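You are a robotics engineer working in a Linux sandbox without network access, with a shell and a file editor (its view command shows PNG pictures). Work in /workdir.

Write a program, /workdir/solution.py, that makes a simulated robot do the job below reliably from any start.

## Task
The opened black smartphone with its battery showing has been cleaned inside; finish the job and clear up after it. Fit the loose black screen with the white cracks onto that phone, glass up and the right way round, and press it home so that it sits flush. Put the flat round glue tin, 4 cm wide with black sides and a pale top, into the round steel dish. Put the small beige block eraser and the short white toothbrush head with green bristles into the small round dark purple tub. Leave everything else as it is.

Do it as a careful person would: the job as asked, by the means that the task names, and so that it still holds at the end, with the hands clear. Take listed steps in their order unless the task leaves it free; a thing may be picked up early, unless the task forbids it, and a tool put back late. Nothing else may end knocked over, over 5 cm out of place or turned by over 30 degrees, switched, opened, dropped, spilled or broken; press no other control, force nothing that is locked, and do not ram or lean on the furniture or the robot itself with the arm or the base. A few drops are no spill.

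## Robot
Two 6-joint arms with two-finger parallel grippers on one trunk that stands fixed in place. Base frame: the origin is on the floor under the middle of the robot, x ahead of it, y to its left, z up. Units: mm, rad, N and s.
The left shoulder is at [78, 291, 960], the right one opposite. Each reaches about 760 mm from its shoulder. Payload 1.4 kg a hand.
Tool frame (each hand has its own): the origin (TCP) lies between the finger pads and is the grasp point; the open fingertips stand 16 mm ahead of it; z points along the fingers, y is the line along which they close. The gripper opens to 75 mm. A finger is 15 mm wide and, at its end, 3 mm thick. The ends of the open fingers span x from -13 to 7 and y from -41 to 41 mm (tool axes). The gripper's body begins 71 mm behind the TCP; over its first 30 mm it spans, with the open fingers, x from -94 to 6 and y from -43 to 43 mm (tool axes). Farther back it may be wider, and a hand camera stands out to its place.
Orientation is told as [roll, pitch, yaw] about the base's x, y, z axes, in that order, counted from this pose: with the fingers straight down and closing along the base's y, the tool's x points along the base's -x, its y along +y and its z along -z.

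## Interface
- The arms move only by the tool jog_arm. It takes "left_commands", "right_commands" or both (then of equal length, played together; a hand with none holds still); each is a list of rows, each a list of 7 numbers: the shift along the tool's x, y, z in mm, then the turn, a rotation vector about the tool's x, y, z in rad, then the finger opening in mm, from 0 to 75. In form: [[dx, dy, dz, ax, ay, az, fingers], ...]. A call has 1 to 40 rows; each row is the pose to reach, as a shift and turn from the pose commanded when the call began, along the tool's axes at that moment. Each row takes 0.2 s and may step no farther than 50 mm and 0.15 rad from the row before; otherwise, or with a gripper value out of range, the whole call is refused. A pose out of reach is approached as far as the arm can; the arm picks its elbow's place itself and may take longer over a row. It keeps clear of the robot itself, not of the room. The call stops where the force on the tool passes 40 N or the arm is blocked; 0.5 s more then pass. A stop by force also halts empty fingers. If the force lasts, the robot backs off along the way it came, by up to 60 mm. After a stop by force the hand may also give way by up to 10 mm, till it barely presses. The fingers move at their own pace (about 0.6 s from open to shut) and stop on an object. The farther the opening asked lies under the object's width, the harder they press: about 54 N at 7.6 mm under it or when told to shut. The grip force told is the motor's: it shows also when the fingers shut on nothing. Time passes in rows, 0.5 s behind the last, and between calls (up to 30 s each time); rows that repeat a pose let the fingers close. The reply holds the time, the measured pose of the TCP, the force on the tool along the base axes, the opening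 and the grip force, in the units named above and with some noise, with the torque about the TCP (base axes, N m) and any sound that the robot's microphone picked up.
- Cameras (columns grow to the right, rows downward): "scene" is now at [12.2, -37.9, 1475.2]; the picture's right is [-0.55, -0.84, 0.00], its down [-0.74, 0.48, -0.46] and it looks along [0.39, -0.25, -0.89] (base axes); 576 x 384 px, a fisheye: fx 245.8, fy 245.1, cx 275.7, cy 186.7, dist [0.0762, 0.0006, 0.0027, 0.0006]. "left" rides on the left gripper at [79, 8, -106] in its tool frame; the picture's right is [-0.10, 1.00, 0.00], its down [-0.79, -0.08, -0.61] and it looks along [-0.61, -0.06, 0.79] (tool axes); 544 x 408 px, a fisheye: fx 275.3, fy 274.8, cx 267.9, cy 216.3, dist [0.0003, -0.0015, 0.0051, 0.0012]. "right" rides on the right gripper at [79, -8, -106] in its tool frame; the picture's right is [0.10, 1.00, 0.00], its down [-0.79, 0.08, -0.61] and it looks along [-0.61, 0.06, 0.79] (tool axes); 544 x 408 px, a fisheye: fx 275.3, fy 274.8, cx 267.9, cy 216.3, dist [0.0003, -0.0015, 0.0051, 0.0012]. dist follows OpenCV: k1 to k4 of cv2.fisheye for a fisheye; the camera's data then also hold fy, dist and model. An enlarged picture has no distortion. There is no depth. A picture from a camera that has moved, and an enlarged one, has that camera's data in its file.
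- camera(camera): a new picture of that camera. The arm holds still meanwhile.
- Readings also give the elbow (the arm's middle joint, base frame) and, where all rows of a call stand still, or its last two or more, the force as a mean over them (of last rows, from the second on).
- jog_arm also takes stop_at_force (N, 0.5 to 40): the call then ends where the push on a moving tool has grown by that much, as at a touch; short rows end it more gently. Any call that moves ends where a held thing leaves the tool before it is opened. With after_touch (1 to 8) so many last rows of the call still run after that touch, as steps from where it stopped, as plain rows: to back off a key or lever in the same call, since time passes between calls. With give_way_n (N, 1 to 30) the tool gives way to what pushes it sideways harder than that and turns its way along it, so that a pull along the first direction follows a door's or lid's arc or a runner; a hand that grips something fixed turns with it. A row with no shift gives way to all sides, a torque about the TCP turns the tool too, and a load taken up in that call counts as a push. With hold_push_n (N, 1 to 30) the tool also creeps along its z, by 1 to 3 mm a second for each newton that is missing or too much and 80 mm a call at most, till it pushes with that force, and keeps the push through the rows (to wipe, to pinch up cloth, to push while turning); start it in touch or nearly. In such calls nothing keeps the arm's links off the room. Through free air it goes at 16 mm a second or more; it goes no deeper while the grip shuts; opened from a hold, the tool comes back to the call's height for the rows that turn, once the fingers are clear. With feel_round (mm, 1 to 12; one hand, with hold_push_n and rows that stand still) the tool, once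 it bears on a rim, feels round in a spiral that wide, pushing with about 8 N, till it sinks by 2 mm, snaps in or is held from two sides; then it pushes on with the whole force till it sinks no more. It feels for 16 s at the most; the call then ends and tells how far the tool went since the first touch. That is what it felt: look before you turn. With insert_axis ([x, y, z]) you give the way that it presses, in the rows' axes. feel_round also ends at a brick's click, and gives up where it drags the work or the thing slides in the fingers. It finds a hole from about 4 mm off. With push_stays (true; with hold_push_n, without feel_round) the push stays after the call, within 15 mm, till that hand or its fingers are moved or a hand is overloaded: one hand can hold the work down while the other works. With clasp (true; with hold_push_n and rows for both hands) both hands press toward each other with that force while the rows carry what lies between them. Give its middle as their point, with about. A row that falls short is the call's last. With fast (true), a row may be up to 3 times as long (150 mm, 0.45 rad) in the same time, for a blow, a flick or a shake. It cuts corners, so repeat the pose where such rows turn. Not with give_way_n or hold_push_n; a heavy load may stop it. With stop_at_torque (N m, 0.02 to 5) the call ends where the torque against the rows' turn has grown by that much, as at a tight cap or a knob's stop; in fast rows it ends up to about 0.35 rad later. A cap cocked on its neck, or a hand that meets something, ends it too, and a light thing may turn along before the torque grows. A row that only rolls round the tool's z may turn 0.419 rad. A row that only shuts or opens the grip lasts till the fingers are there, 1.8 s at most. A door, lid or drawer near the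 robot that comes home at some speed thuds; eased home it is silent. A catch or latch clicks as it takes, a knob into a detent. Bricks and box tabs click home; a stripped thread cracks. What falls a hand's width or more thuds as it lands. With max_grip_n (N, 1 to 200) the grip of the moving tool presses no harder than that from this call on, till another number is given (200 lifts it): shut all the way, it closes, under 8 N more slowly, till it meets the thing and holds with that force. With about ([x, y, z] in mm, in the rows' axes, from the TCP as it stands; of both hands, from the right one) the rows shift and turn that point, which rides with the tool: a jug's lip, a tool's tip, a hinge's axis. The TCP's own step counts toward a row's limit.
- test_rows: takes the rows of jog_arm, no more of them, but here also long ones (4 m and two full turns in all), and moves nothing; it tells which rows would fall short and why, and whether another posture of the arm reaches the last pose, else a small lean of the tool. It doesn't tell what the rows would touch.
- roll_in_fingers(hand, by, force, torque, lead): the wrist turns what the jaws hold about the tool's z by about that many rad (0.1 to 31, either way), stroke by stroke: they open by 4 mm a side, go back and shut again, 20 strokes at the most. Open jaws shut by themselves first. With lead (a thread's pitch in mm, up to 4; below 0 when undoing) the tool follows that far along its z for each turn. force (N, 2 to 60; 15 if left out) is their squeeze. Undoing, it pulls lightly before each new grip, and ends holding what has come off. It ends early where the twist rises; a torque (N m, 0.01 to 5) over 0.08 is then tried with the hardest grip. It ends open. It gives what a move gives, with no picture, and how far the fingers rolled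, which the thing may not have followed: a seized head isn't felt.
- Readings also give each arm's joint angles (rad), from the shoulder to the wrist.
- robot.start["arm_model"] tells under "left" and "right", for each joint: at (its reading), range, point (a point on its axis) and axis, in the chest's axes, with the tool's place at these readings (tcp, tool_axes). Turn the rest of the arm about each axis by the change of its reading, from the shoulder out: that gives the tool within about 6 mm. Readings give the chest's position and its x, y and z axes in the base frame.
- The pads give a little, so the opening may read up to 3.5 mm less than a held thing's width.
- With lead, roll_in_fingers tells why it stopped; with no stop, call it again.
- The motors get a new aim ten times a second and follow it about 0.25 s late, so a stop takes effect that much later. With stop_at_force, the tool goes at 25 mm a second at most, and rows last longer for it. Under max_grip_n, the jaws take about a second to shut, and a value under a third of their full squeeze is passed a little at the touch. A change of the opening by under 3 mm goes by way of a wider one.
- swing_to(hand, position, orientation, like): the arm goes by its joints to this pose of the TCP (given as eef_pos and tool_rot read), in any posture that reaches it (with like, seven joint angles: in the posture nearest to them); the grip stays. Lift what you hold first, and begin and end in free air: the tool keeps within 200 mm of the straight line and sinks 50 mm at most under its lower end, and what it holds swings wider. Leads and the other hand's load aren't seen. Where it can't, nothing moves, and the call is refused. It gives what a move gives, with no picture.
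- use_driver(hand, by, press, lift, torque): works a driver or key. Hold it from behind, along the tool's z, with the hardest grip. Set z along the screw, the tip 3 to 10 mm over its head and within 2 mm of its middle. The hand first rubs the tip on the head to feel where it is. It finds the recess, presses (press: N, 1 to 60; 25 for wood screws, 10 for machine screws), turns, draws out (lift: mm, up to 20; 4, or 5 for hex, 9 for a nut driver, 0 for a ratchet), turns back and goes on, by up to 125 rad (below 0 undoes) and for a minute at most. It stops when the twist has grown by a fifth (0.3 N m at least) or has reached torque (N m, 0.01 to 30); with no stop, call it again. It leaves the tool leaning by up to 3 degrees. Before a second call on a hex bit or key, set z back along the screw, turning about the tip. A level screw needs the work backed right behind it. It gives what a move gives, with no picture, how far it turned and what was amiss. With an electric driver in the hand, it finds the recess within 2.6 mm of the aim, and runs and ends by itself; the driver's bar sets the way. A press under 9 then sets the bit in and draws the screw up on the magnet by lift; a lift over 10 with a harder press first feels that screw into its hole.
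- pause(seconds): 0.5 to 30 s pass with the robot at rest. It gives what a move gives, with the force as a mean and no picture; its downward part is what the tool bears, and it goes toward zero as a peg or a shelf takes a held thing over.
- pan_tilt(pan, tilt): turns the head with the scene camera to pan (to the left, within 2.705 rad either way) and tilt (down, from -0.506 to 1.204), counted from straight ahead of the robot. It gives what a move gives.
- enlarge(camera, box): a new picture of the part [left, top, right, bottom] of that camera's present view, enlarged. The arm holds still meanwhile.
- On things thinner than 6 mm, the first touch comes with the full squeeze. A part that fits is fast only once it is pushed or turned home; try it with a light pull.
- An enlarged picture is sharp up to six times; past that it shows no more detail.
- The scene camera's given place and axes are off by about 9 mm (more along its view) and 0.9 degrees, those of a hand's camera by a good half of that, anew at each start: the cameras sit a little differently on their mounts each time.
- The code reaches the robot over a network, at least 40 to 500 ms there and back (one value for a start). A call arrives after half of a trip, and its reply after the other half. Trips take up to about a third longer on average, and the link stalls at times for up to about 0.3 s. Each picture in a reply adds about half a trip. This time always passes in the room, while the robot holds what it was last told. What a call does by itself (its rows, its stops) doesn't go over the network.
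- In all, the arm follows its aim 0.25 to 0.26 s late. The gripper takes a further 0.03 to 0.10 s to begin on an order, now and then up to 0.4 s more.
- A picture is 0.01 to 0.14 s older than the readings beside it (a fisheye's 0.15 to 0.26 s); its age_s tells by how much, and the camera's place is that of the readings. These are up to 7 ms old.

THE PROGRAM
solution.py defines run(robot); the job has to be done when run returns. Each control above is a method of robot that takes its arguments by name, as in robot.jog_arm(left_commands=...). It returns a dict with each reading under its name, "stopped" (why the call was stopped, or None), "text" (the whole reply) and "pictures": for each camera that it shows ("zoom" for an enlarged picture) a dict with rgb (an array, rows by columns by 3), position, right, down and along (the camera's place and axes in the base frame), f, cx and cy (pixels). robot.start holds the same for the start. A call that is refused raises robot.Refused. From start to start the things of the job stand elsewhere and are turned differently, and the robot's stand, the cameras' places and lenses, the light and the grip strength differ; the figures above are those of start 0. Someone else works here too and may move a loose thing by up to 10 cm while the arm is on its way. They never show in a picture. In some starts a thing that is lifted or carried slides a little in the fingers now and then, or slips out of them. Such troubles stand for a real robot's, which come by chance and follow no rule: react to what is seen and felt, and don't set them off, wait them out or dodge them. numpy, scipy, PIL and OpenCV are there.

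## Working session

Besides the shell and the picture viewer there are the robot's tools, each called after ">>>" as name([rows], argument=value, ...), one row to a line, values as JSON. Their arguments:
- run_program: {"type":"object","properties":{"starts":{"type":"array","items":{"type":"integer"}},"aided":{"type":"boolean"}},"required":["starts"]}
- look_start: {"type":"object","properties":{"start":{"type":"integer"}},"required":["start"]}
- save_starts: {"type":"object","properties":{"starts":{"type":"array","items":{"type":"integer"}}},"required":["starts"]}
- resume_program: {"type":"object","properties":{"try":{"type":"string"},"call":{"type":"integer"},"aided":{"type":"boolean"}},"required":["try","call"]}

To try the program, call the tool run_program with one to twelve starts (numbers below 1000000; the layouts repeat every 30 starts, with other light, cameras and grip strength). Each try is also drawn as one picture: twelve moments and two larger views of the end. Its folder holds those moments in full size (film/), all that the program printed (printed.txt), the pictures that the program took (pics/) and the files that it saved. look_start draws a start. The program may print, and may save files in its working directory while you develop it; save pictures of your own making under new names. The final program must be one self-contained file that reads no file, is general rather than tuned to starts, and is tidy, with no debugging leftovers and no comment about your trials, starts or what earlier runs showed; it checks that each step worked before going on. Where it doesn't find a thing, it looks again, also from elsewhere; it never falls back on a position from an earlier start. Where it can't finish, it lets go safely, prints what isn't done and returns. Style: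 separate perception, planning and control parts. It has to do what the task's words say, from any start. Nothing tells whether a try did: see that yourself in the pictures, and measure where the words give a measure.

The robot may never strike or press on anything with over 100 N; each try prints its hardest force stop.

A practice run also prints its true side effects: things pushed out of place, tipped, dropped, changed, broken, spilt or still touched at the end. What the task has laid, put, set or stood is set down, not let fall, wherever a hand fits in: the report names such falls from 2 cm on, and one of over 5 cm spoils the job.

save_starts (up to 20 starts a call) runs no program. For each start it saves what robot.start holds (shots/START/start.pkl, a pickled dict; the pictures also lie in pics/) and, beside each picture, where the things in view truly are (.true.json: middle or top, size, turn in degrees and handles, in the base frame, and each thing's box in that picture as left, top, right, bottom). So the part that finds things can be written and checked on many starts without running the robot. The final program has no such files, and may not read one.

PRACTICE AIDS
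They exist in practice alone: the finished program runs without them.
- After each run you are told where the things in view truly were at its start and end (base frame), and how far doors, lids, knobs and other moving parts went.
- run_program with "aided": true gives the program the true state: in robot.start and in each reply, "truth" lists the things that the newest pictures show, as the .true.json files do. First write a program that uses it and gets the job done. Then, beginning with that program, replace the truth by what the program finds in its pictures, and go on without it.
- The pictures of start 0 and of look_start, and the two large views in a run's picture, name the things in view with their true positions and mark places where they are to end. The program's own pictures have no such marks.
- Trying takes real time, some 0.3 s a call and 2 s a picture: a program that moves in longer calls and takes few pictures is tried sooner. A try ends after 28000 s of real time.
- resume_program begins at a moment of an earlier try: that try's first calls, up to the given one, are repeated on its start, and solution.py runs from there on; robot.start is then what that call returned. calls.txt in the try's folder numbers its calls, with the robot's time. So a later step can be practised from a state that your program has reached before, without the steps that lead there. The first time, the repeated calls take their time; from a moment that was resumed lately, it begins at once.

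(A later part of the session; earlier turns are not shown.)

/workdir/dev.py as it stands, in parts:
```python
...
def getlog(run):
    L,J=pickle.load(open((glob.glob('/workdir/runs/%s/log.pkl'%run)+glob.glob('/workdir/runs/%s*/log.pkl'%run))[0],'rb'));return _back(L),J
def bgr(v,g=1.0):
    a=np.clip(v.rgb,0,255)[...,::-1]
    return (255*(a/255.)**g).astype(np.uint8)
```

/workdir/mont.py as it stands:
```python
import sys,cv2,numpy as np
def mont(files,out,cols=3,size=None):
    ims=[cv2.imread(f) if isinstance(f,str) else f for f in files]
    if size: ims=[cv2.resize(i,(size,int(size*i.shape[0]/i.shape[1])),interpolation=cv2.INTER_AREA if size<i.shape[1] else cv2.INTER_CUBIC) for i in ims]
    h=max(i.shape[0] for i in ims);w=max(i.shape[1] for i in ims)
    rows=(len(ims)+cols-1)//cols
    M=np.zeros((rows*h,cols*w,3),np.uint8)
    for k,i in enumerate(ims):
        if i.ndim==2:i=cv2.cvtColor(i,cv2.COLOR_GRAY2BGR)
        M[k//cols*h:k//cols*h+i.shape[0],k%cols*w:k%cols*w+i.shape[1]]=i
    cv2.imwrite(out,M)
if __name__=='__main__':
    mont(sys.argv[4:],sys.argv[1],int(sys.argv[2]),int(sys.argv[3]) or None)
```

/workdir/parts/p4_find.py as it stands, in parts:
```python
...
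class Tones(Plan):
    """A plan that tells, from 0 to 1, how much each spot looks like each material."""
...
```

>>> run_program(starts=[1,10,11,12,14,15], aided=true)

```text
start 1: the program ran to its end; ended at 273 s after 151 calls; force stops 0; side effects: none; picture: runs/026_start1/film.png
truly, at the start (base frame, mm): cracked phone middle [459.0, -44.0, 766.0], turned -93.0 degrees; UV glue tin middle [465.0, 95.0, 768.0], turned -90.0 degrees; screw dish top [658.0, 35.0, 784.0], turned -90.0 degrees; rubber eraser middle [581.0, -55.0, 773.0], turned -90.0 degrees; screw tub middle [396.0, 93.0, 780.0], turned -3.0 degrees; toothbrush head middle [523.0, 94.0, 769.0], turned -43.0 degrees; steel spatula middle [408.0, -204.0, 765.0], turned 54.0 degrees; cracked screen middle [383.0, -40.0, 765.0], turned -92.0 degrees; black tweezers arm middle [446.0, -199.0, 767.0], turned to 3.0 degrees (shut 3.0, open 0.0); black tweezers middle [453.0, -195.0, 764.0], turned 29.0 degrees; glue crumb middle [397.0, -269.0, 764.0], turned -90.0 degrees; phone battery middle [458.0, -54.0, 766.0], turned -93.0 degrees; glue syringe plunger middle [467.0, -208.0, 766.0], slid to 0.0 (shut 0.0, open 19.0); tape wad middle [391.0, 292.0, 761.0], turned -90.0 degrees; glue syringe middle [499.0, -189.0, 766.0], turned -150.0 degrees; flux syringe plunger middle [437.0, -290.0, 766.0], slid to 0.0 (shut 0.0, open 19.0)
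truly, at the end (base frame, mm): cracked phone middle [460.0, -44.0, 766.0], turned -93.0 degrees; UV glue tin middle [643.0, 43.0, 790.0], turned -65.0 degrees; screw dish top [658.0, 35.0, 784.0], turned -90.0 degrees; rubber eraser middle [396.0, 90.0, 772.0], turned -63.0 degrees; screw tub middle [396.0, 93.0, 780.0], turned -3.0 degrees; toothbrush head middle [396.0, 98.0, 783.0], turned -41.0 degrees; laminator lid middle [486.0, 452.0, 861.0], turned to -0.0 degrees (shut 0.0, open 100.0); data plug middle [391.0, -331.0, 768.0], turned 165.0 degrees; glue crumb middle [397.0, -269.0, 764.0], turned -90.0 degrees; abrasive pad middle [408.0, -363.0, 767.0], turned -91.0 degrees; flux syringe plunger middle [437.0, -290.0, 766.0], slid to 0.0 (shut 0.0, open 19.0); tape wad middle [391.0, 292.0, 761.0], turned -90.0 degrees; contact strip middle [388.0, 279.0, 760.0], turned -90.0 degrees; contact strip middle [394.0, 277.0, 760.0], turned -90.0 degrees; steel spatula middle [408.0, -204.0, 765.0], turned 54.0 degrees; steel tweezers arm middle [463.0, -308.0, 767.0], turned to 3.0 degrees (shut 3.0, open 0.0)
truly, parts that move: black tweezers arm turns from 3 (shut) to 0 (open) degrees: 3 at the start, 3 to 3 on the way, 3 at the end; glue syringe plunger slides from 0 (shut) to 19 (open) mm: 0 at the start, 0 to 0 on the way, 0 at the end; flux syringe plunger slides from 0 (shut) to 19 (open) mm: 0 at the start, 0 to 0 on the way, 0 at the end; laminator power switch turns from -12 (shut) to 12 (open) degrees: -12 at the start, -12 to -12 on the way, -12 at the end; laminator lid turns from 0 (shut) to 100 (open) degrees: -0 at the start, -0 to -0 on the way, -0 at the end; laminator start button slides from 0 (shut) to 2 (open) mm: -0 at the start, -0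 to -0 on the way, -0 at the end; steel tweezers arm turns from 3 (shut) to 0 (open) degrees: 3 at the start, 3 to 3 on the way, 3 at the end
The job is done.

start 10: the program ran to its end; ended at 295 s after 152 calls; force stops 0; side effects: none; picture: runs/026_start10/film.png
truly, at the start (base frame, mm): cracked phone middle [459.0, -94.0, 766.0], turned -93.0 degrees; UV glue tin middle [465.0, 45.0, 768.0], turned -90.0 degrees; screw dish top [658.0, -15.0, 784.0], turned -90.0 degrees; rubber eraser middle [581.0, -105.0, 773.0], turned -90.0 degrees; screw tub middle [380.0, 44.0, 781.0], turned -8.0 degrees; toothbrush head middle [523.0, 44.0, 769.0], turned -43.0 degrees; cracked screen middle [383.0, -90.0, 765.0], turned -92.0 degrees; tape wad middle [391.0, 242.0, 761.0], turned -90.0 degrees; steel spatula middle [408.0, -254.0, 765.0], turned 54.0 degrees; phone battery middle [458.0, -104.0, 766.0], turned -93.0 degrees; black tweezers arm middle [446.0, -249.0, 767.0], turned to 3.0 degrees (shut 3.0, open 0.0); backlight panel middle [476.0, 175.0, 761.0], turned -177.0 degrees; black tweezers middle [453.0, -245.0, 764.0], turned 29.0 degrees; glue crumb middle [397.0, -319.0, 764.0], turned -90.0 degrees; glue syringe plunger middle [467.0, -258.0, 766.0], slid to 0.0 (shut 0.0, open 19.0); laminator power switch middle [347.0, 375.0, 809.0], turned to -12.0 degrees (shut -12.0, open 12.0)
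truly, at the end (base frame, mm): cracked phone middle [459.0, -94.0, 766.0], turned -93.0 degrees; UV glue tin middle [635.0, -27.0, 790.0], turned -105.0 degrees; screw dish top [658.0, -15.0, 784.0], turned -90.0 degrees; rubber eraser middle [382.0, 45.0, 773.0], turned -60.0 degrees; screw tub middle [380.0, 44.0, 781.0], turned -8.0 degrees; toothbrush head middle [376.0, 47.0, 784.0], turned -56.0 degrees; laminator lid middle [486.0, 402.0, 861.0], turned to -0.0 degrees (shut 0.0, open 100.0); tape wad middle [391.0, 242.0, 761.0], turned -90.0 degrees; vacuum laminator middle [485.0, 402.0, 806.0], turned -90.0 degrees; contact strip middle [388.0, 229.0, 760.0], turned -90.0 degrees; contact strip middle [394.0, 227.0, 760.0], turned -90.0 degrees; glue crumb middle [397.0, -319.0, 764.0], turned -90.0 degrees; data plug middle [391.0, -381.0, 768.0], turned 165.0 degrees; steel spatula middle [408.0, -254.0, 765.0], turned 54.0 degrees; flux syringe plunger middle [437.0, -340.0, 766.0], slid to 0.0 (shut 0.0, open 19.0); abrasive pad middle [408.0, -413.0, 767.0], turned -91.0 degrees
truly, parts that move: black tweezers arm turns from 3 (shut) to 0 (open) degrees: 3 at the start, 3 to 3 on the way, 3 at the end; glue syringe plunger slides from 0 (shut) to 19 (open) mm: 0 at the start, 0 to 0 on the way, 0 at the end; laminator power switch turns from -12 (shut) to 12 (open) degrees: -12 at the start, -12 to -12 on the way, -12 at the end; flux syringe plunger slides from 0 (shut) to 19 (open) mm: 0 at the start, 0 to 0 on the way, 0 at the end; laminator lid turns from 0 (shut) to 100 (open) degrees: -0 at the start, -0 to -0 on the way, -0 at the end; laminator start button slides from 0 (shut) to 2 (open) mm: -0 at the start, -0 to -0 on the way, -0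 at the end; three key slides from 0 (shut) to 1 (open) mm: -0 at the start, -0 to -0 on the way, -0 at the end; six key slides from 0 (shut) to 1 (open) mm: -0 at the start, -0 to -0 on the way, -0 at the end
The job is done.

start 11: the program ran to its end; ended at 429 s after 203 calls; force stops 0; side effects: none; picture: runs/026_start11/film.png
truly, at the start (base frame, mm): cracked phone middle [459.0, -44.0, 766.0], turned -93.0 degrees; UV glue tin middle [465.0, 95.0, 768.0], turned -90.0 degrees; screw dish top [658.0, 35.0, 784.0], turned -90.0 degrees; rubber eraser middle [581.0, -55.0, 773.0], turned -90.0 degrees; screw tub middle [387.0, 94.0, 781.0], turned -91.0 degrees; toothbrush head middle [523.0, 94.0, 769.0], turned -43.0 degrees; cracked screen middle [383.0, -40.0, 765.0], turned -92.0 degrees; steel spatula middle [408.0, -204.0, 765.0], turned 54.0 degrees; phone battery middle [458.0, -54.0, 766.0], turned -93.0 degrees; black tweezers arm middle [446.0, -199.0, 767.0], turned to 3.0 degrees (shut 3.0, open 0.0); black tweezers middle [453.0, -195.0, 764.0], turned 29.0 degrees; tape wad middle [391.0, 292.0, 761.0], turned -90.0 degrees; glue syringe middle [499.0, -189.0, 766.0], turned -150.0 degrees; backlight panel middle [476.0, 225.0, 761.0], turned -177.0 degrees; flux syringe plunger middle [437.0, -290.0, 766.0], slid to 0.0 (shut 0.0, open 19.0); charging port flex middle [534.0, 116.0, 766.0], turned -118.0 degrees
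truly, at the end (base frame, mm): cracked phone middle [459.0, -44.0, 766.0], turned -93.0 degrees; UV glue tin middle [638.0, 24.0, 790.0], turned -105.0 degrees; screw dish top [658.0, 35.0, 784.0], turned -90.0 degrees; rubber eraser middle [386.0, 95.0, 773.0], turned -54.0 degrees; screw tub middle [387.0, 94.0, 781.0], turned -91.0 degrees; toothbrush head middle [387.0, 99.0, 784.0], turned -35.0 degrees; laminator lid middle [486.0, 452.0, 861.0], turned to -0.0 degrees (shut 0.0, open 100.0); data plug middle [391.0, -330.0, 768.0], turned 165.0 degrees; glue crumb middle [397.0, -269.0, 764.0], turned -90.0 degrees; abrasive pad middle [408.0, -363.0, 767.0], turned -91.0 degrees; flux syringe plunger middle [437.0, -290.0, 766.0], slid to 0.0 (shut 0.0, open 19.0); steel spatula middle [408.0, -204.0, 765.0], turned 54.0 degrees; steel tweezers arm middle [463.0, -308.0, 767.0], turned to 3.0 degrees (shut 3.0, open 0.0); steel tweezers middle [469.0, -306.0, 764.0], turned 16.0 degrees; flux syringe middle [474.0, -279.0, 766.0], turned -164.0 degrees; black tweezers arm middle [446.0, -199.0, 767.0], turned to 3.0 degrees (shut 3.0, open 0.0)
truly, parts that move: black tweezers arm turns from 3 (shut) to 0 (open) degrees: 3 at the start, 3 to 3 on the way, 3 at the end; flux syringe plunger slides from 0 (shut) to 19 (open) mm: 0 at the start, 0 to 0 on the way, 0 at the end; laminator power switch turns from -12 (shut) to 12 (open) degrees: -12 at the start, -12 to -12 on the way, -12 at the end; laminator lid turns from 0 (shut) to 100 (open) degrees: -0 at the start, -0 to -0 on the way, -0 at the end; laminator start button slides from 0 (shut) to 2 (open) mm: -0 at the start, -0 to -0 on the way, -0 at the end; steel tweezers arm turns from 3 (shut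) to 0 (open) degrees: 3 at the start, 3 to 3 on the way, 3 at the end; glue syringe plunger slides from 0 (shut) to 19 (open) mm: 0 at the start, 0 to 0 on the way, 0 at the end
Starting over: stopped in row 7 (right hand): the held thing left the tool; the commanded pose is now the measured one
The job is done.

start 12: the program ran to its end; ended at 374 s after 172 calls; force stops 0; side effects: none; picture: runs/026_start12/film.png
truly, at the start (base frame, mm): cracked phone middle [459.0, -44.0, 766.0], turned -93.0 degrees; UV glue tin middle [465.0, 95.0, 768.0], turned -90.0 degrees; screw dish top [658.0, 35.0, 784.0], turned -90.0 degrees; rubber eraser middle [581.0, -55.0, 773.0], turned -90.0 degrees; screw tub middle [385.0, 93.0, 781.0], turned 167.0 degrees; toothbrush head middle [523.0, 94.0, 769.0], turned -43.0 degrees; cracked screen middle [383.0, -40.0, 765.0], turned -92.0 degrees; steel spatula middle [408.0, -204.0, 765.0], turned 54.0 degrees; phone battery middle [458.0, -54.0, 766.0], turned -93.0 degrees; black tweezers arm middle [446.0, -199.0, 767.0], turned to 3.0 degrees (shut 3.0, open 0.0); black tweezers middle [453.0, -195.0, 764.0], turned 29.0 degrees; glue syringe plunger middle [467.0, -208.0, 766.0], slid to 0.0 (shut 0.0, open 19.0); glue crumb middle [397.0, -269.0, 764.0], turned -90.0 degrees; tape wad middle [391.0, 292.0, 761.0], turned -90.0 degrees; glue syringe middle [499.0, -189.0, 766.0], turned -150.0 degrees; backlight panel middle [476.0, 225.0, 761.0], turned -177.0 degrees
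truly, at the end (base frame, mm): cracked phone middle [460.0, -44.0, 766.0], turned -93.0 degrees; UV glue tin middle [638.0, 40.0, 790.0], turned -144.0 degrees; screw dish top [658.0, 35.0, 784.0], turned -90.0 degrees; rubber eraser middle [388.0, 92.0, 773.0], turned -64.0 degrees; screw tub middle [387.0, 93.0, 781.0], turned 167.0 degrees; toothbrush head middle [386.0, 90.0, 790.0], turned -15.0 degrees; laminator lid middle [486.0, 452.0, 861.0], turned to -0.0 degrees (shut 0.0, open 100.0); data plug middle [391.0, -331.0, 768.0], turned 165.0 degrees; glue crumb middle [397.0, -269.0, 764.0], turned -90.0 degrees; tape wad middle [391.0, 292.0, 761.0], turned -90.0 degrees; contact strip middle [388.0, 279.0, 760.0], turned -90.0 degrees; abrasive pad middle [408.0, -363.0, 767.0], turned -91.0 degrees; contact strip middle [394.0, 277.0, 760.0], turned -90.0 degrees; flux syringe plunger middle [437.0, -290.0, 766.0], slid to 0.0 (shut 0.0, open 19.0); steel spatula middle [408.0, -204.0, 765.0], turned 54.0 degrees; steel tweezers arm middle [463.0, -308.0, 767.0], turned to 3.0 degrees (shut 3.0, open 0.0)
truly, parts that move: black tweezers arm turns from 3 (shut) to 0 (open) degrees: 3 at the start, 3 to 3 on the way, 3 at the end; glue syringe plunger slides from 0 (shut) to 19 (open) mm: 0 at the start, 0 to 0 on the way, 0 at the end; flux syringe plunger slides from 0 (shut) to 19 (open) mm: 0 at the start, 0 to 0 on the way, 0 at the end; laminator power switch turns from -12 (shut) to 12 (open) degrees: -12 at the start, -12 to -12 on the way, -12 at the end; laminator lid turns from 0 (shut) to 100 (open) degrees: -0 at the start, -0 to -0 on the way, -0 at the end; laminator start button slides from 0 (shut) to 2 (open) mm: -0 at the start,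 -0 to -0 on the way, -0 at the end; steel tweezers arm turns from 3 (shut) to 0 (open) degrees: 3 at the start, 3 to 3 on the way, 3 at the end
Starting over: stopped in row 11 (left hand): the held thing left the tool; the commanded pose is now the measured one
The job is done.

start 14: the program ran to its end; ended at 294 s after 150 calls; force stops 0; side effects: none; picture: runs/026_start14/film.png
truly, at the start (base frame, mm): cracked phone middle [459.0, -44.0, 766.0], turned -93.0 degrees; UV glue tin middle [465.0, 95.0, 768.0], turned -90.0 degrees; screw dish top [658.0, 35.0, 784.0], turned -90.0 degrees; rubber eraser middle [581.0, -55.0, 773.0], turned -90.0 degrees; screw tub middle [392.0, 87.0, 780.0], turned 85.0 degrees; toothbrush head middle [523.0, 94.0, 769.0], turned -43.0 degrees; data plug middle [391.0, -330.0, 768.0], turned 165.0 degrees; abrasive pad middle [408.0, -363.0, 767.0], turned -91.0 degrees; tape wad middle [391.0, 292.0, 761.0], turned -90.0 degrees; glue crumb middle [397.0, -269.0, 764.0], turned -90.0 degrees; flux syringe plunger middle [437.0, -290.0, 766.0], slid to 0.0 (shut 0.0, open 19.0); backlight panel middle [476.0, 225.0, 761.0], turned -177.0 degrees; steel tweezers arm middle [463.0, -308.0, 767.0], turned to 3.0 degrees (shut 3.0, open 0.0); steel tweezers middle [469.0, -306.0, 764.0], turned 16.0 degrees; back film middle [469.0, -346.0, 766.0], turned -90.0 degrees; flux syringe middle [474.0, -279.0, 766.0], turned -164.0 degrees
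truly, at the end (base frame, mm): cracked phone middle [459.0, -44.0, 766.0], turned -93.0 degrees; UV glue tin middle [642.0, 43.0, 790.0], turned -77.0 degrees; screw dish top [658.0, 35.0, 784.0], turned -90.0 degrees; rubber eraser middle [389.0, 80.0, 772.0], turned -31.0 degrees; screw tub middle [392.0, 87.0, 780.0], turned 85.0 degrees; toothbrush head middle [393.0, 98.0, 784.0], turned -16.0 degrees; laminator lid middle [486.0, 452.0, 861.0], turned to -0.0 degrees (shut 0.0, open 100.0); data plug middle [391.0, -330.0, 768.0], turned 165.0 degrees; glue crumb middle [397.0, -269.0, 764.0], turned -90.0 degrees; tape wad middle [391.0, 292.0, 761.0], turned -90.0 degrees; contact strip middle [388.0, 279.0, 760.0], turned -90.0 degrees; abrasive pad middle [408.0, -363.0, 767.0], turned -91.0 degrees; contact strip middle [393.0, 277.0, 760.0], turned -90.0 degrees; flux syringe plunger middle [437.0, -290.0, 766.0], slid to 0.0 (shut 0.0, open 19.0); steel spatula middle [408.0, -204.0, 765.0], turned 54.0 degrees; steel tweezers arm middle [463.0, -308.0, 767.0], turned to 3.0 degrees (shut 3.0, open 0.0)
truly, parts that move: flux syringe plunger slides from 0 (shut) to 19 (open) mm: 0 at the start, 0 to 0 on the way, 0 at the end; steel tweezers arm turns from 3 (shut) to 0 (open) degrees: 3 at the start, 3 to 3 on the way, 3 at the end; black tweezers arm turns from 3 (shut) to 0 (open) degrees: 3 at the start, 3 to 3 on the way, 3 at the end; laminator power switch turns from -12 (shut) to 12 (open) degrees: -12 at the start, -12 to -12 on the way, -12 at the end; laminator lid turns from 0 (shut) to 100 (open) degrees: -0 at the start, -0 to -0 on the way, -0 at the end; laminator start button slides from 0 (shut) to 2 (open) mm: -0 at the start, -0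 to -0 on the way, -0 at the end; glue syringe plunger slides from 0 (shut) to 19 (open) mm: 0 at the start, 0 to 0 on the way, 0 at the end
The job is done.

start 15: the program ran to its end; ended at 440 s after 244 calls; force stops 0; side effects: backlight tipped; backlight on the floor; backlight was pushed out of place; backlight was dropped, not set down; picture: runs/026_start15/film.png
truly, at the start (base frame, mm): cracked phone middle [459.0, 6.0, 766.0], turned -93.0 degrees; UV glue tin middle [458.0, 146.0, 768.0], turned -3.0 degrees; screw dish top [658.0, 85.0, 784.0], turned -90.0 degrees; rubber eraser middle [581.0, -5.0, 773.0], turned -90.0 degrees; screw tub middle [390.0, 149.0, 780.0], turned -90.0 degrees; toothbrush head middle [523.0, 144.0, 769.0], turned -43.0 degrees; cracked screen middle [383.0, 10.0, 765.0], turned -92.0 degrees; steel spatula middle [408.0, -154.0, 765.0], turned 54.0 degrees; black tweezers arm middle [446.0, -149.0, 767.0], turned to 3.0 degrees (shut 3.0, open 0.0); glue crumb middle [397.0, -219.0, 764.0], turned -90.0 degrees; black tweezers middle [453.0, -145.0, 764.0], turned 29.0 degrees; phone battery middle [458.0, -4.0, 766.0], turned -93.0 degrees; flux syringe plunger middle [437.0, -240.0, 766.0], slid to 0.0 (shut 0.0, open 19.0); glue syringe middle [499.0, -139.0, 766.0], turned -150.0 degrees; data plug middle [391.0, -281.0, 768.0], turned 165.0 degrees; tape wad middle [391.0, 342.0, 761.0], turned -90.0 degrees
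truly, at the end (base frame, mm): cracked phone middle [459.0, 6.0, 766.0], turned -93.0 degrees; UV glue tin middle [640.0, 92.0, 790.0], turned 22.0 degrees; screw dish top [658.0, 85.0, 784.0], turned -90.0 degrees; rubber eraser middle [386.0, 152.0, 773.0], turned -84.0 degrees; screw tub middle [390.0, 149.0, 780.0], turned -90.0 degrees; toothbrush head middle [395.0, 151.0, 786.0], turned -55.0 degrees; laminator lid middle [486.0, 502.0, 861.0], turned to -0.0 degrees (shut 0.0, open 100.0); data plug middle [391.0, -281.0, 768.0], turned 165.0 degrees; abrasive pad middle [408.0, -313.0, 767.0], turned -91.0 degrees; contact strip middle [388.0, 329.0, 760.0], turned -90.0 degrees; contact strip middle [394.0, 327.0, 760.0], turned -90.0 degrees; tape wad middle [391.0, 342.0, 761.0], turned -90.0 degrees; glue crumb middle [397.0, -219.0, 764.0], turned -90.0 degrees; flux syringe plunger middle [437.0, -240.0, 766.0], slid to 0.0 (shut 0.0, open 19.0); steel tweezers arm middle [463.0, -258.0, 767.0], turned to 3.0 degrees (shut 3.0, open 0.0); film tab middle [447.0, 233.0, 760.0], turned -90.0 degrees
truly, parts that move: black tweezers arm turns from 3 (shut) to 0 (open) degrees: 3 at the start, 3 to 3 on the way, 3 at the end; flux syringe plunger slides from 0 (shut) to 19 (open) mm: 0 at the start, 0 to 0 on the way, 0 at the end; laminator power switch turns from -12 (shut) to 12 (open) degrees: -12 at the start, -12 to -12 on the way, -12 at the end; laminator lid turns from 0 (shut) to 100 (open) degrees: -0 at the start, -0 to -0 on the way, -0 at the end; laminator start button slides from 0 (shut) to 2 (open) mm: -0 at the start, -0 to -0 on the way, -0 at the end; steel tweezers arm turns from 3 (shut) to 0 (open) degrees: 3 at the start, 3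 to 3 on the way, 3 at the end; glue syringe plunger slides from 0 (shut) to 19 (open) mm: 0 at the start, 0 to 0 on the way, 0 at the end; three key slides from 0 (shut) to 1 (open) mm: -0 at the start, -0 to -0 on the way, -0 at the end
Starting over: stopped in row 5 (right hand): the held thing left the tool; the commanded pose is now the measured one
Starting over: the fingers missed the screen
Starting over: the fingers missed the screen
The job is done.
```

```bash
cd /workdir && grep -v -E '^(  cal|locate|  scores)' runs/026_start15/say.txt | cut -c1-190; ls runs/026_start15 runs/026_start15/film
```

```text
calib 0.91 [  77.    10.1 -111.8]
calib 0.92 [  79.1   -8.  -103.3]
SURVEY screen [380  -6 766  89] phone [456  -8 770  87] tin [454 131 774   0] eraser [582 -19 772   0] brush [515 132 766 -42] tub [385 133 797   0] dish [652  72 812   0]
PLAN screen ('right', 0.2) [380.3  -5.7 766.3   0.    0.   89.1] [456.   -8.5 770.   -0.2   0.2  87.4]
see [ 68 100] ds [-0.  -1.1 -1.8  1.2  0.6  0.3] dp [ 0.1 -0.7 -1.4  0.3] rel [-0.4 75.5 -3.6  1.6  0.6  1.8]
see [74 97] ds [0.8 2.3 0.5 0.2 0.1 0.1] dp [1.4 2.2 0.1 0.3] rel [-0.6 75.5 -2.8  2.1  0.8  1.6]
see [ 72 100] ds [-0.1  0.1  0.5  0.   0.1  0.1] dp [ 0.2 -0.1 -0.1  0.1] rel [-0.8 75.8 -2.   2.2  0.9  1.6]
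on glass [ 1.2  0.7 -1. ]
see [67 96] ds [ 0.1 -0.  -0.  -0.1  0.   0. ] dp [ 0.3 -0.1 -0.1  0. ] rel [-0.9 75.9 -1.9  2.1  1.   1.6]
closing at [2.1 1.6 3.3] phone=([459, 6, 766], -93, 0, [763, 770]) screen=([383, 10, 765], -92, 1, [763, 767])
width 69.2
see [64 97] ds [-0.1  0.2 -0.1 -0.5 -0.1  0.2] dp [-0.9 -0.9  0.3 -0.1] rel [-3.5 79.4  7.6  2.4  1.5  1.9]
!! 105.0 stopped in row 5 (right hand): the held thing left the tool; the commanded pose is now the measured one ['stopped in row 5 (right hand): the held thing left the tool; the commanded 
HALTED stopped in row 5 (right hand): the held thing left the tool; the commanded pose is now the measured one
SURVEY phone [456  -8 770  87] screen [ 463  253  766 -176] tin [454 131 774   0] eraser [582 -19 772   0] brush [515 132 766 -42] tub [385 133 797   0] dish [652  72 812   0]
PLAN screen ('left', 0.2) [ 462.6  253.2  766.3   -0.    -0.  -176.1] [456.1  -8.5 770.   -0.2   0.2  87.4]
see [52 88] ds [-0.9  0.9 -0.3 -0.2  0.   0.1] dp [-3.9  0.2 -0.3  0.1] rel [-258.6   -6.    -2.4   -0.1    0.3   96.4]
see [43 91] ds [-0.7  1.2 -1.4 -0.1  0.   0.1] dp [-2.5  2.2 -0.5  0.5] rel [-257.3   -6.9   -2.9   -0.1    0.3   96. ]
on glass [-0.9  0.3 -1.5]
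see [46 87] ds [ 0.2 -0.  -0.2  0.   0.  -0.1] dp [-0.2  0.2  0.   0.2] rel [-257.1   -6.2   -3.    -0.1    0.4   95.8]
closing at [1.  0.1 5. ] phone=([459, 6, 766], -93, 0, [763, 770]) screen=None
width 62.4
HALTED the fingers missed the screen
SURVEY phone [456  -8 770  87] tin [454 131 774   0] eraser [582 -19 772   0] brush [515 132 766 -42] tub [385 133 797   0] dish [652  72 812   0]
PLAN screen ('left', 0.2) [390.6 -11.  769.4  -4.3  -4.3  89.9] [456.1  -8.5 770.   -0.2   0.1  87.4]
!! 175.3 None ['heard: thud, thud']
see [ 98 100] ds [-0.2  1.4 -0.5  0.2 -0.3 -2.5] dp [-0.   0.4 -0.7 -0.1] rel [  5.4 -64.3  -0.3   5.7   0.1   0.2]
see [ 97 100] ds [-0.7  1.3  0.1 -0.3 -0.   0. ] dp [-1.1  0.6  0.4  0.2] rel [  5.4 -63.7  -0.4   5.3   0.2   0. ]
see [ 97 100] ds [-0.  -0.4  0.3 -0.1  0.  -0.2] dp [ 0.2 -0.3 -0.2 -0.2] rel [  5.4 -63.8   0.1   5.2   0.3   0. ]
on glass [ 0.2 -0.6 -0.3]
see [ 97 100] ds [-0.3  0.5 -0.4  0.1  0.   0.2] dp [-0.5  0.4 -0.   0.1] rel [  5.5 -63.7  -0.1   5.2   0.3   0.1]
closing at [-1.8  1.9  2.3] phone=([459, 6, 766], -93, 0, [763, 770]) screen=([394, 4, 768], -93, 6, [763, 773])
width 55.7
HALTED the fingers missed the screen
SURVEY phone [456  -8 770  87] tin [454 131 774   0] eraser [582 -19 772   0] brush [515 132 766 -42] tub [385 133 797   0] dish [652  72 812   0]
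PLAN screen ('left', 0.2) [390.6 -11.  769.4  -4.3  -4.3  89.9] [456.1  -8.5 770.   -0.2   0.2  87.4]
see [ 96 100] ds [-0.4  1.9 -0.4 -0.1 -0.  -1.6] dp [-0.3  0.1 -0.4 -0.1] rel [  5.4 -63.6  -0.4   5.4   0.3   1.1]
see [ 97 100] ds [-0.5  0.8 -0.1 -0.2  0.1 -0.2] dp [ 0.   0.3 -0.4 -0. ] rel [  4.9 -63.1  -0.1   5.1   0.3   1. ]
on glass [-0.9  1.4 -2. ]
see [ 98 100] ds [ 0.5 -0.2  0.6 -0.  -0.  -0.1] dp [ 0.5 -0.2  0.4 -0.1] rel [  4.9 -63.1   0.1   5.1   0.3   0.9]
closing at [1.5 0.7 3.7] phone=([459, 6, 766], -93, 0, [763, 770]) screen=([394, 5, 768], -92, 6, [763, 773])
width 69.2
see [ 94 100] ds [-0.1  0.3 -0.7  0.5 -0.1  0.4] dp [-0.7  0.6  0.7  0.2] rel [  2.8 -64.9   4.7   5.    0.4   1.2]
see [ 94 100] ds [ 0.1 -0.  -0.4 -0.1 -0.2  0.1] dp [-0.8  0.4  0.4 -0.1] rel [-9.5 -2.1  6.9 -0.1  0.2  0.5]
held [ -4.8   0.3 -13.2   0.3  11.3   0.4] phone=([459, 6, 766], -93, 0, [763, 770]) screen=([457, 17, 776], -93, 1, [774, 778])
see [98 98] ds [-0.1 -0.2 -0.5  0.2 -0.4  0. ] dp [ 2.8 -1.  -0.4 -0.2] rel [ 7.1  0.2  5.2 -0.1 -0.2  0.5]
see [ 99 100] ds [-0.3  0.   0.3  0.  -0.4  0.1] dp [-1.9  1.6  0.7  0.2] rel [ 1.7 -2.6  4.2 -0.4 -0.3 -0.1]
see [100 100] ds [-0.   0.  -0.2  0.  -0.1  0. ] dp [-0.3  0.   0.  -0. ] rel [ 1.2 -0.2  5.8 -0.  -0.5 -0. ]
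down phone=([459, 6, 766], -93, 0, [763, 770]) screen=([458, 5, 775], -93, 0, [774, 777])
laid phone=([459, 6, 766], -93, 0, [763, 770]) screen=([457, 6, 771], -93, 0, [769, 772])
!! 280.8 None ['heard: snap']
pressed 1 [-1.5  4.7  2.2] [3.1, -2.5, 4.3] phone=([459, 6, 766], -93, 0, [763, 770]) screen=([459, 6, 771], -93, 0, [770, 772])
SURVEY screen [456  -9 772  87] tin [454 131 774   0] eraser [582 -19 772   0] brush [515 132 766 -42] tub [385 133 797   0] dish [652  72 812   0]
PLAN tin ('left', np.float64(-0.76), 0.2, 0)
sight tin d [-0.5 -0.7  0.1] mis 0.9
close [0.6 0.5 0. ]
at grip [-0.7  0.4 -0.4] toe [454.4 130.5 766.2] tin=([458, 146, 768], -3, 0, [763, 774])
width 40.6 tin=([458, 146, 769], -3, 1, [763, 774])
carried [636.5  79.4 832. ] tin=([639, 91, 831], 24, 25, [813, 848])
holder dish None
shows dish 0.0
lowered [-0.2  1.1 -0.1] [637.6  78.2 799.3] low 785.296312172944 tin=([640, 91, 798], 25, 25, [781, 815]) dish=([658, 85, 791], -90, 0, [770, 812])
let go tin=([640, 92, 790], 22, 0, [784, 795]) dish=([658, 85, 791], -90, 0, [770, 812])
SURVEY screen [456  -9 772  87] tin [654  82 774   0] eraser [582 -19 772   0] brush [515 132 766 -42] tub [385 133 797   0] dish [652  72 812   0]
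PLAN eraser ('left', np.float64(-0.52), 0.6, 0)
sight eraser d [-3.6 -0.1  4.3] mis 0.7
close [-0.5 -0.3  0. ]
at grip [2.  0.8 0.7] toe [577.1 -18.4 770.1] eraser=([582, -5, 773], -90, 7, [767, 779])
width 26.9 eraser=([583, -3, 773], -89, 6, [767, 779])
carried [387.1 132.6 813.3] eraser=([392, 148, 815], -87, 21, [805, 825])
holder tub [-2.   3.1 -0. ]
lowered [ 1.9 -0.   1.5] [382.5 135.1 779.6] low 771.2273618823964 eraser=([389, 151, 782], -87, 22, [771, 792]) tub=([390, 149, 780], -90, 2, [763, 797])
let go eraser=([386, 152, 773], -84, 2, [768, 778]) tub=([390, 149, 780], -90, 2, [763, 797])
SURVEY screen [456  -9 772  87] tin [654  82 774   0] eraser [385 137 772   0] brush [515 132 766 -42] tub [385 133 797   0] dish [652  72 812   0]
PLAN brush ('left', 0, 0.5, 0)
sight brush d [ 0.7 -1.5  1.1] mis 0.8
close [0.9 0.2 0. ]
at grip [0.9 0.2 0.4] toe [514.8 132.2 763.3] brush=([523, 144, 769], -43, 0, [763, 776])
width 5.3 brush=([525, 141, 770], -43, 2, [763, 777])
carried [376.3 137.6 827.7] brush=([391, 150, 824], -25, 35, [800, 847])
holder tub [-3.7  0.7 -0. ]
lowered [0.7 0.5 0.2] [375.2 137.4 801.3] low 776.8792438341316 brush=([390, 150, 797], -25, 35, [774, 821]) tub=([390, 149, 780], -90, 2, [763, 797])
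let go brush=([395, 151, 786], -55, 25, [767, 805]) tub=([390, 149, 780], -90, 2, [763, 797])
SURVEY screen [456  -9 772  87] tin [654  82 774   0] eraser [383 138 772   0] brush [398 143 766 -70] tub [385 133 797   0] dish [652  72 812   0]
runs/026_start15:
calls.txt
film
film.png
log.pkl
pics
printed.txt
say.txt
solution.py

runs/026_start15/film:
00_0s.png
01_22s.png
02_53s.png
03_76s.png
04_92s.png
05_116s.png
06_155s.png
07_195s.png
08_245s.png
09_294s.png
10_378s.png
11_440s.png
```

View /workdir/runs/026_start15/film.png

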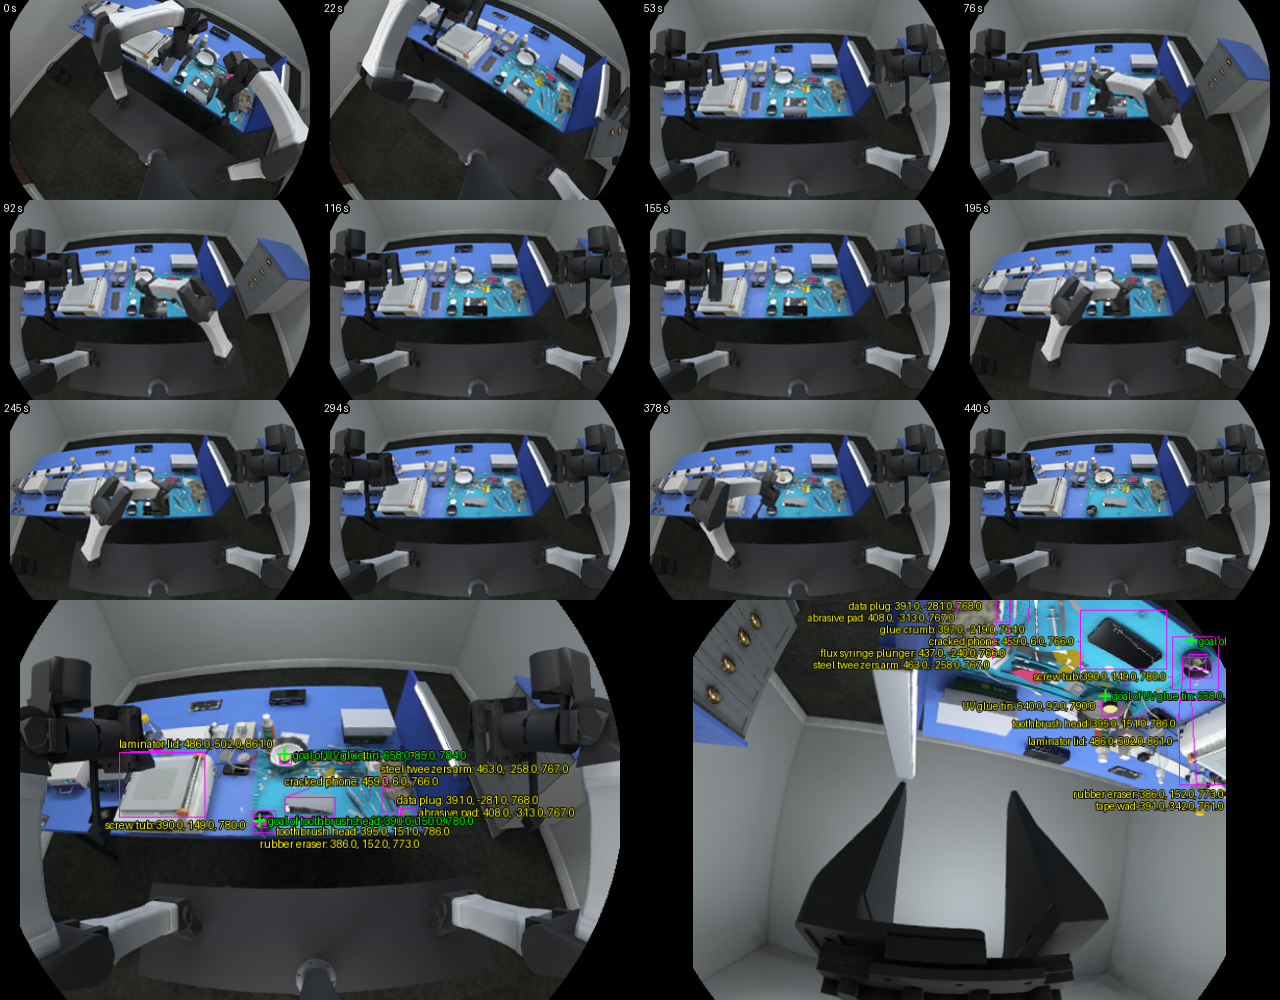

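```bash
cd /workdir && grep -h -o 'slab screen [0-9./]*' runs/026*/say.txt runs/025*/say.txt | sort | uniq -c | sort -k4 | awk '{printf "%s×%s ", $4,$1}'; echo; grep scores runs/026_start15/say.txt | head -3 | cut -c1-100; cat > a.py <<'E'
from dev import *
L,J=getlog('026_start15')
T=[k for k in L if k[0]=='tiles']
ims=[bgr(Tones(T[1][1],c,100,768,0.5)) for c in ((463,253),(420,-8))]+[bgr(Tones(T[0][1],(420,-8),100,768,0.5))]
cv2.imwrite('v/m.png',np.hstack(ims))
E
python3 a.py
```

```text
0.42/0.75×6 0.42/0.77×6 0.42/0.91×5 0.44/0.87×1 0.44/1.00×2 0.54/0.92×1 0.59/0.88×1 0.61/0.50×2 0.62/0.99×3 0.62/1.00×7 0.63/0.98×1 0.63/1.00×1 0.65/1.00×3 0.67/0.50×1 0.69/1.00×3 0.72/0.98×1 0.76/1.00×4 0.78/1.00×4 0.79/0.97×1 0.79/0.98×2 0.79/1.00×5 0.80/0.98×2 0.80/1.00×4 0.81/0.98×1 0.82/0.96×1 0.82/1.00×3 0.83/0.97×1 0.83/0.98×1 0.83/1.00×1 0.84/0.98×3 0.85/0.96×1 0.85/0.97×1 0.85/1.00×1 0.86/1.00×22 0.87/0.98×5 0.87/0.99×5 0.87/1.00×25 0.93/1.00×7 0.94/1.00×2 
  scores slab phone 0.82/1.00 slab screen 0.79/0.98 slab screen 0.83/0.98 slab phone 0.79/1.00 tin 0
  scores slab phone 0.62/1.00 slab screen 0.61/0.50 slab screen 0.44/0.87 tin 0.98 eraser 0.73 brush
  scores slab phone 0.62/1.00 slab screen 0.61/0.50 tin 0.98 eraser 0.74 brush 0.95 tub 0.61 dish 0.
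```

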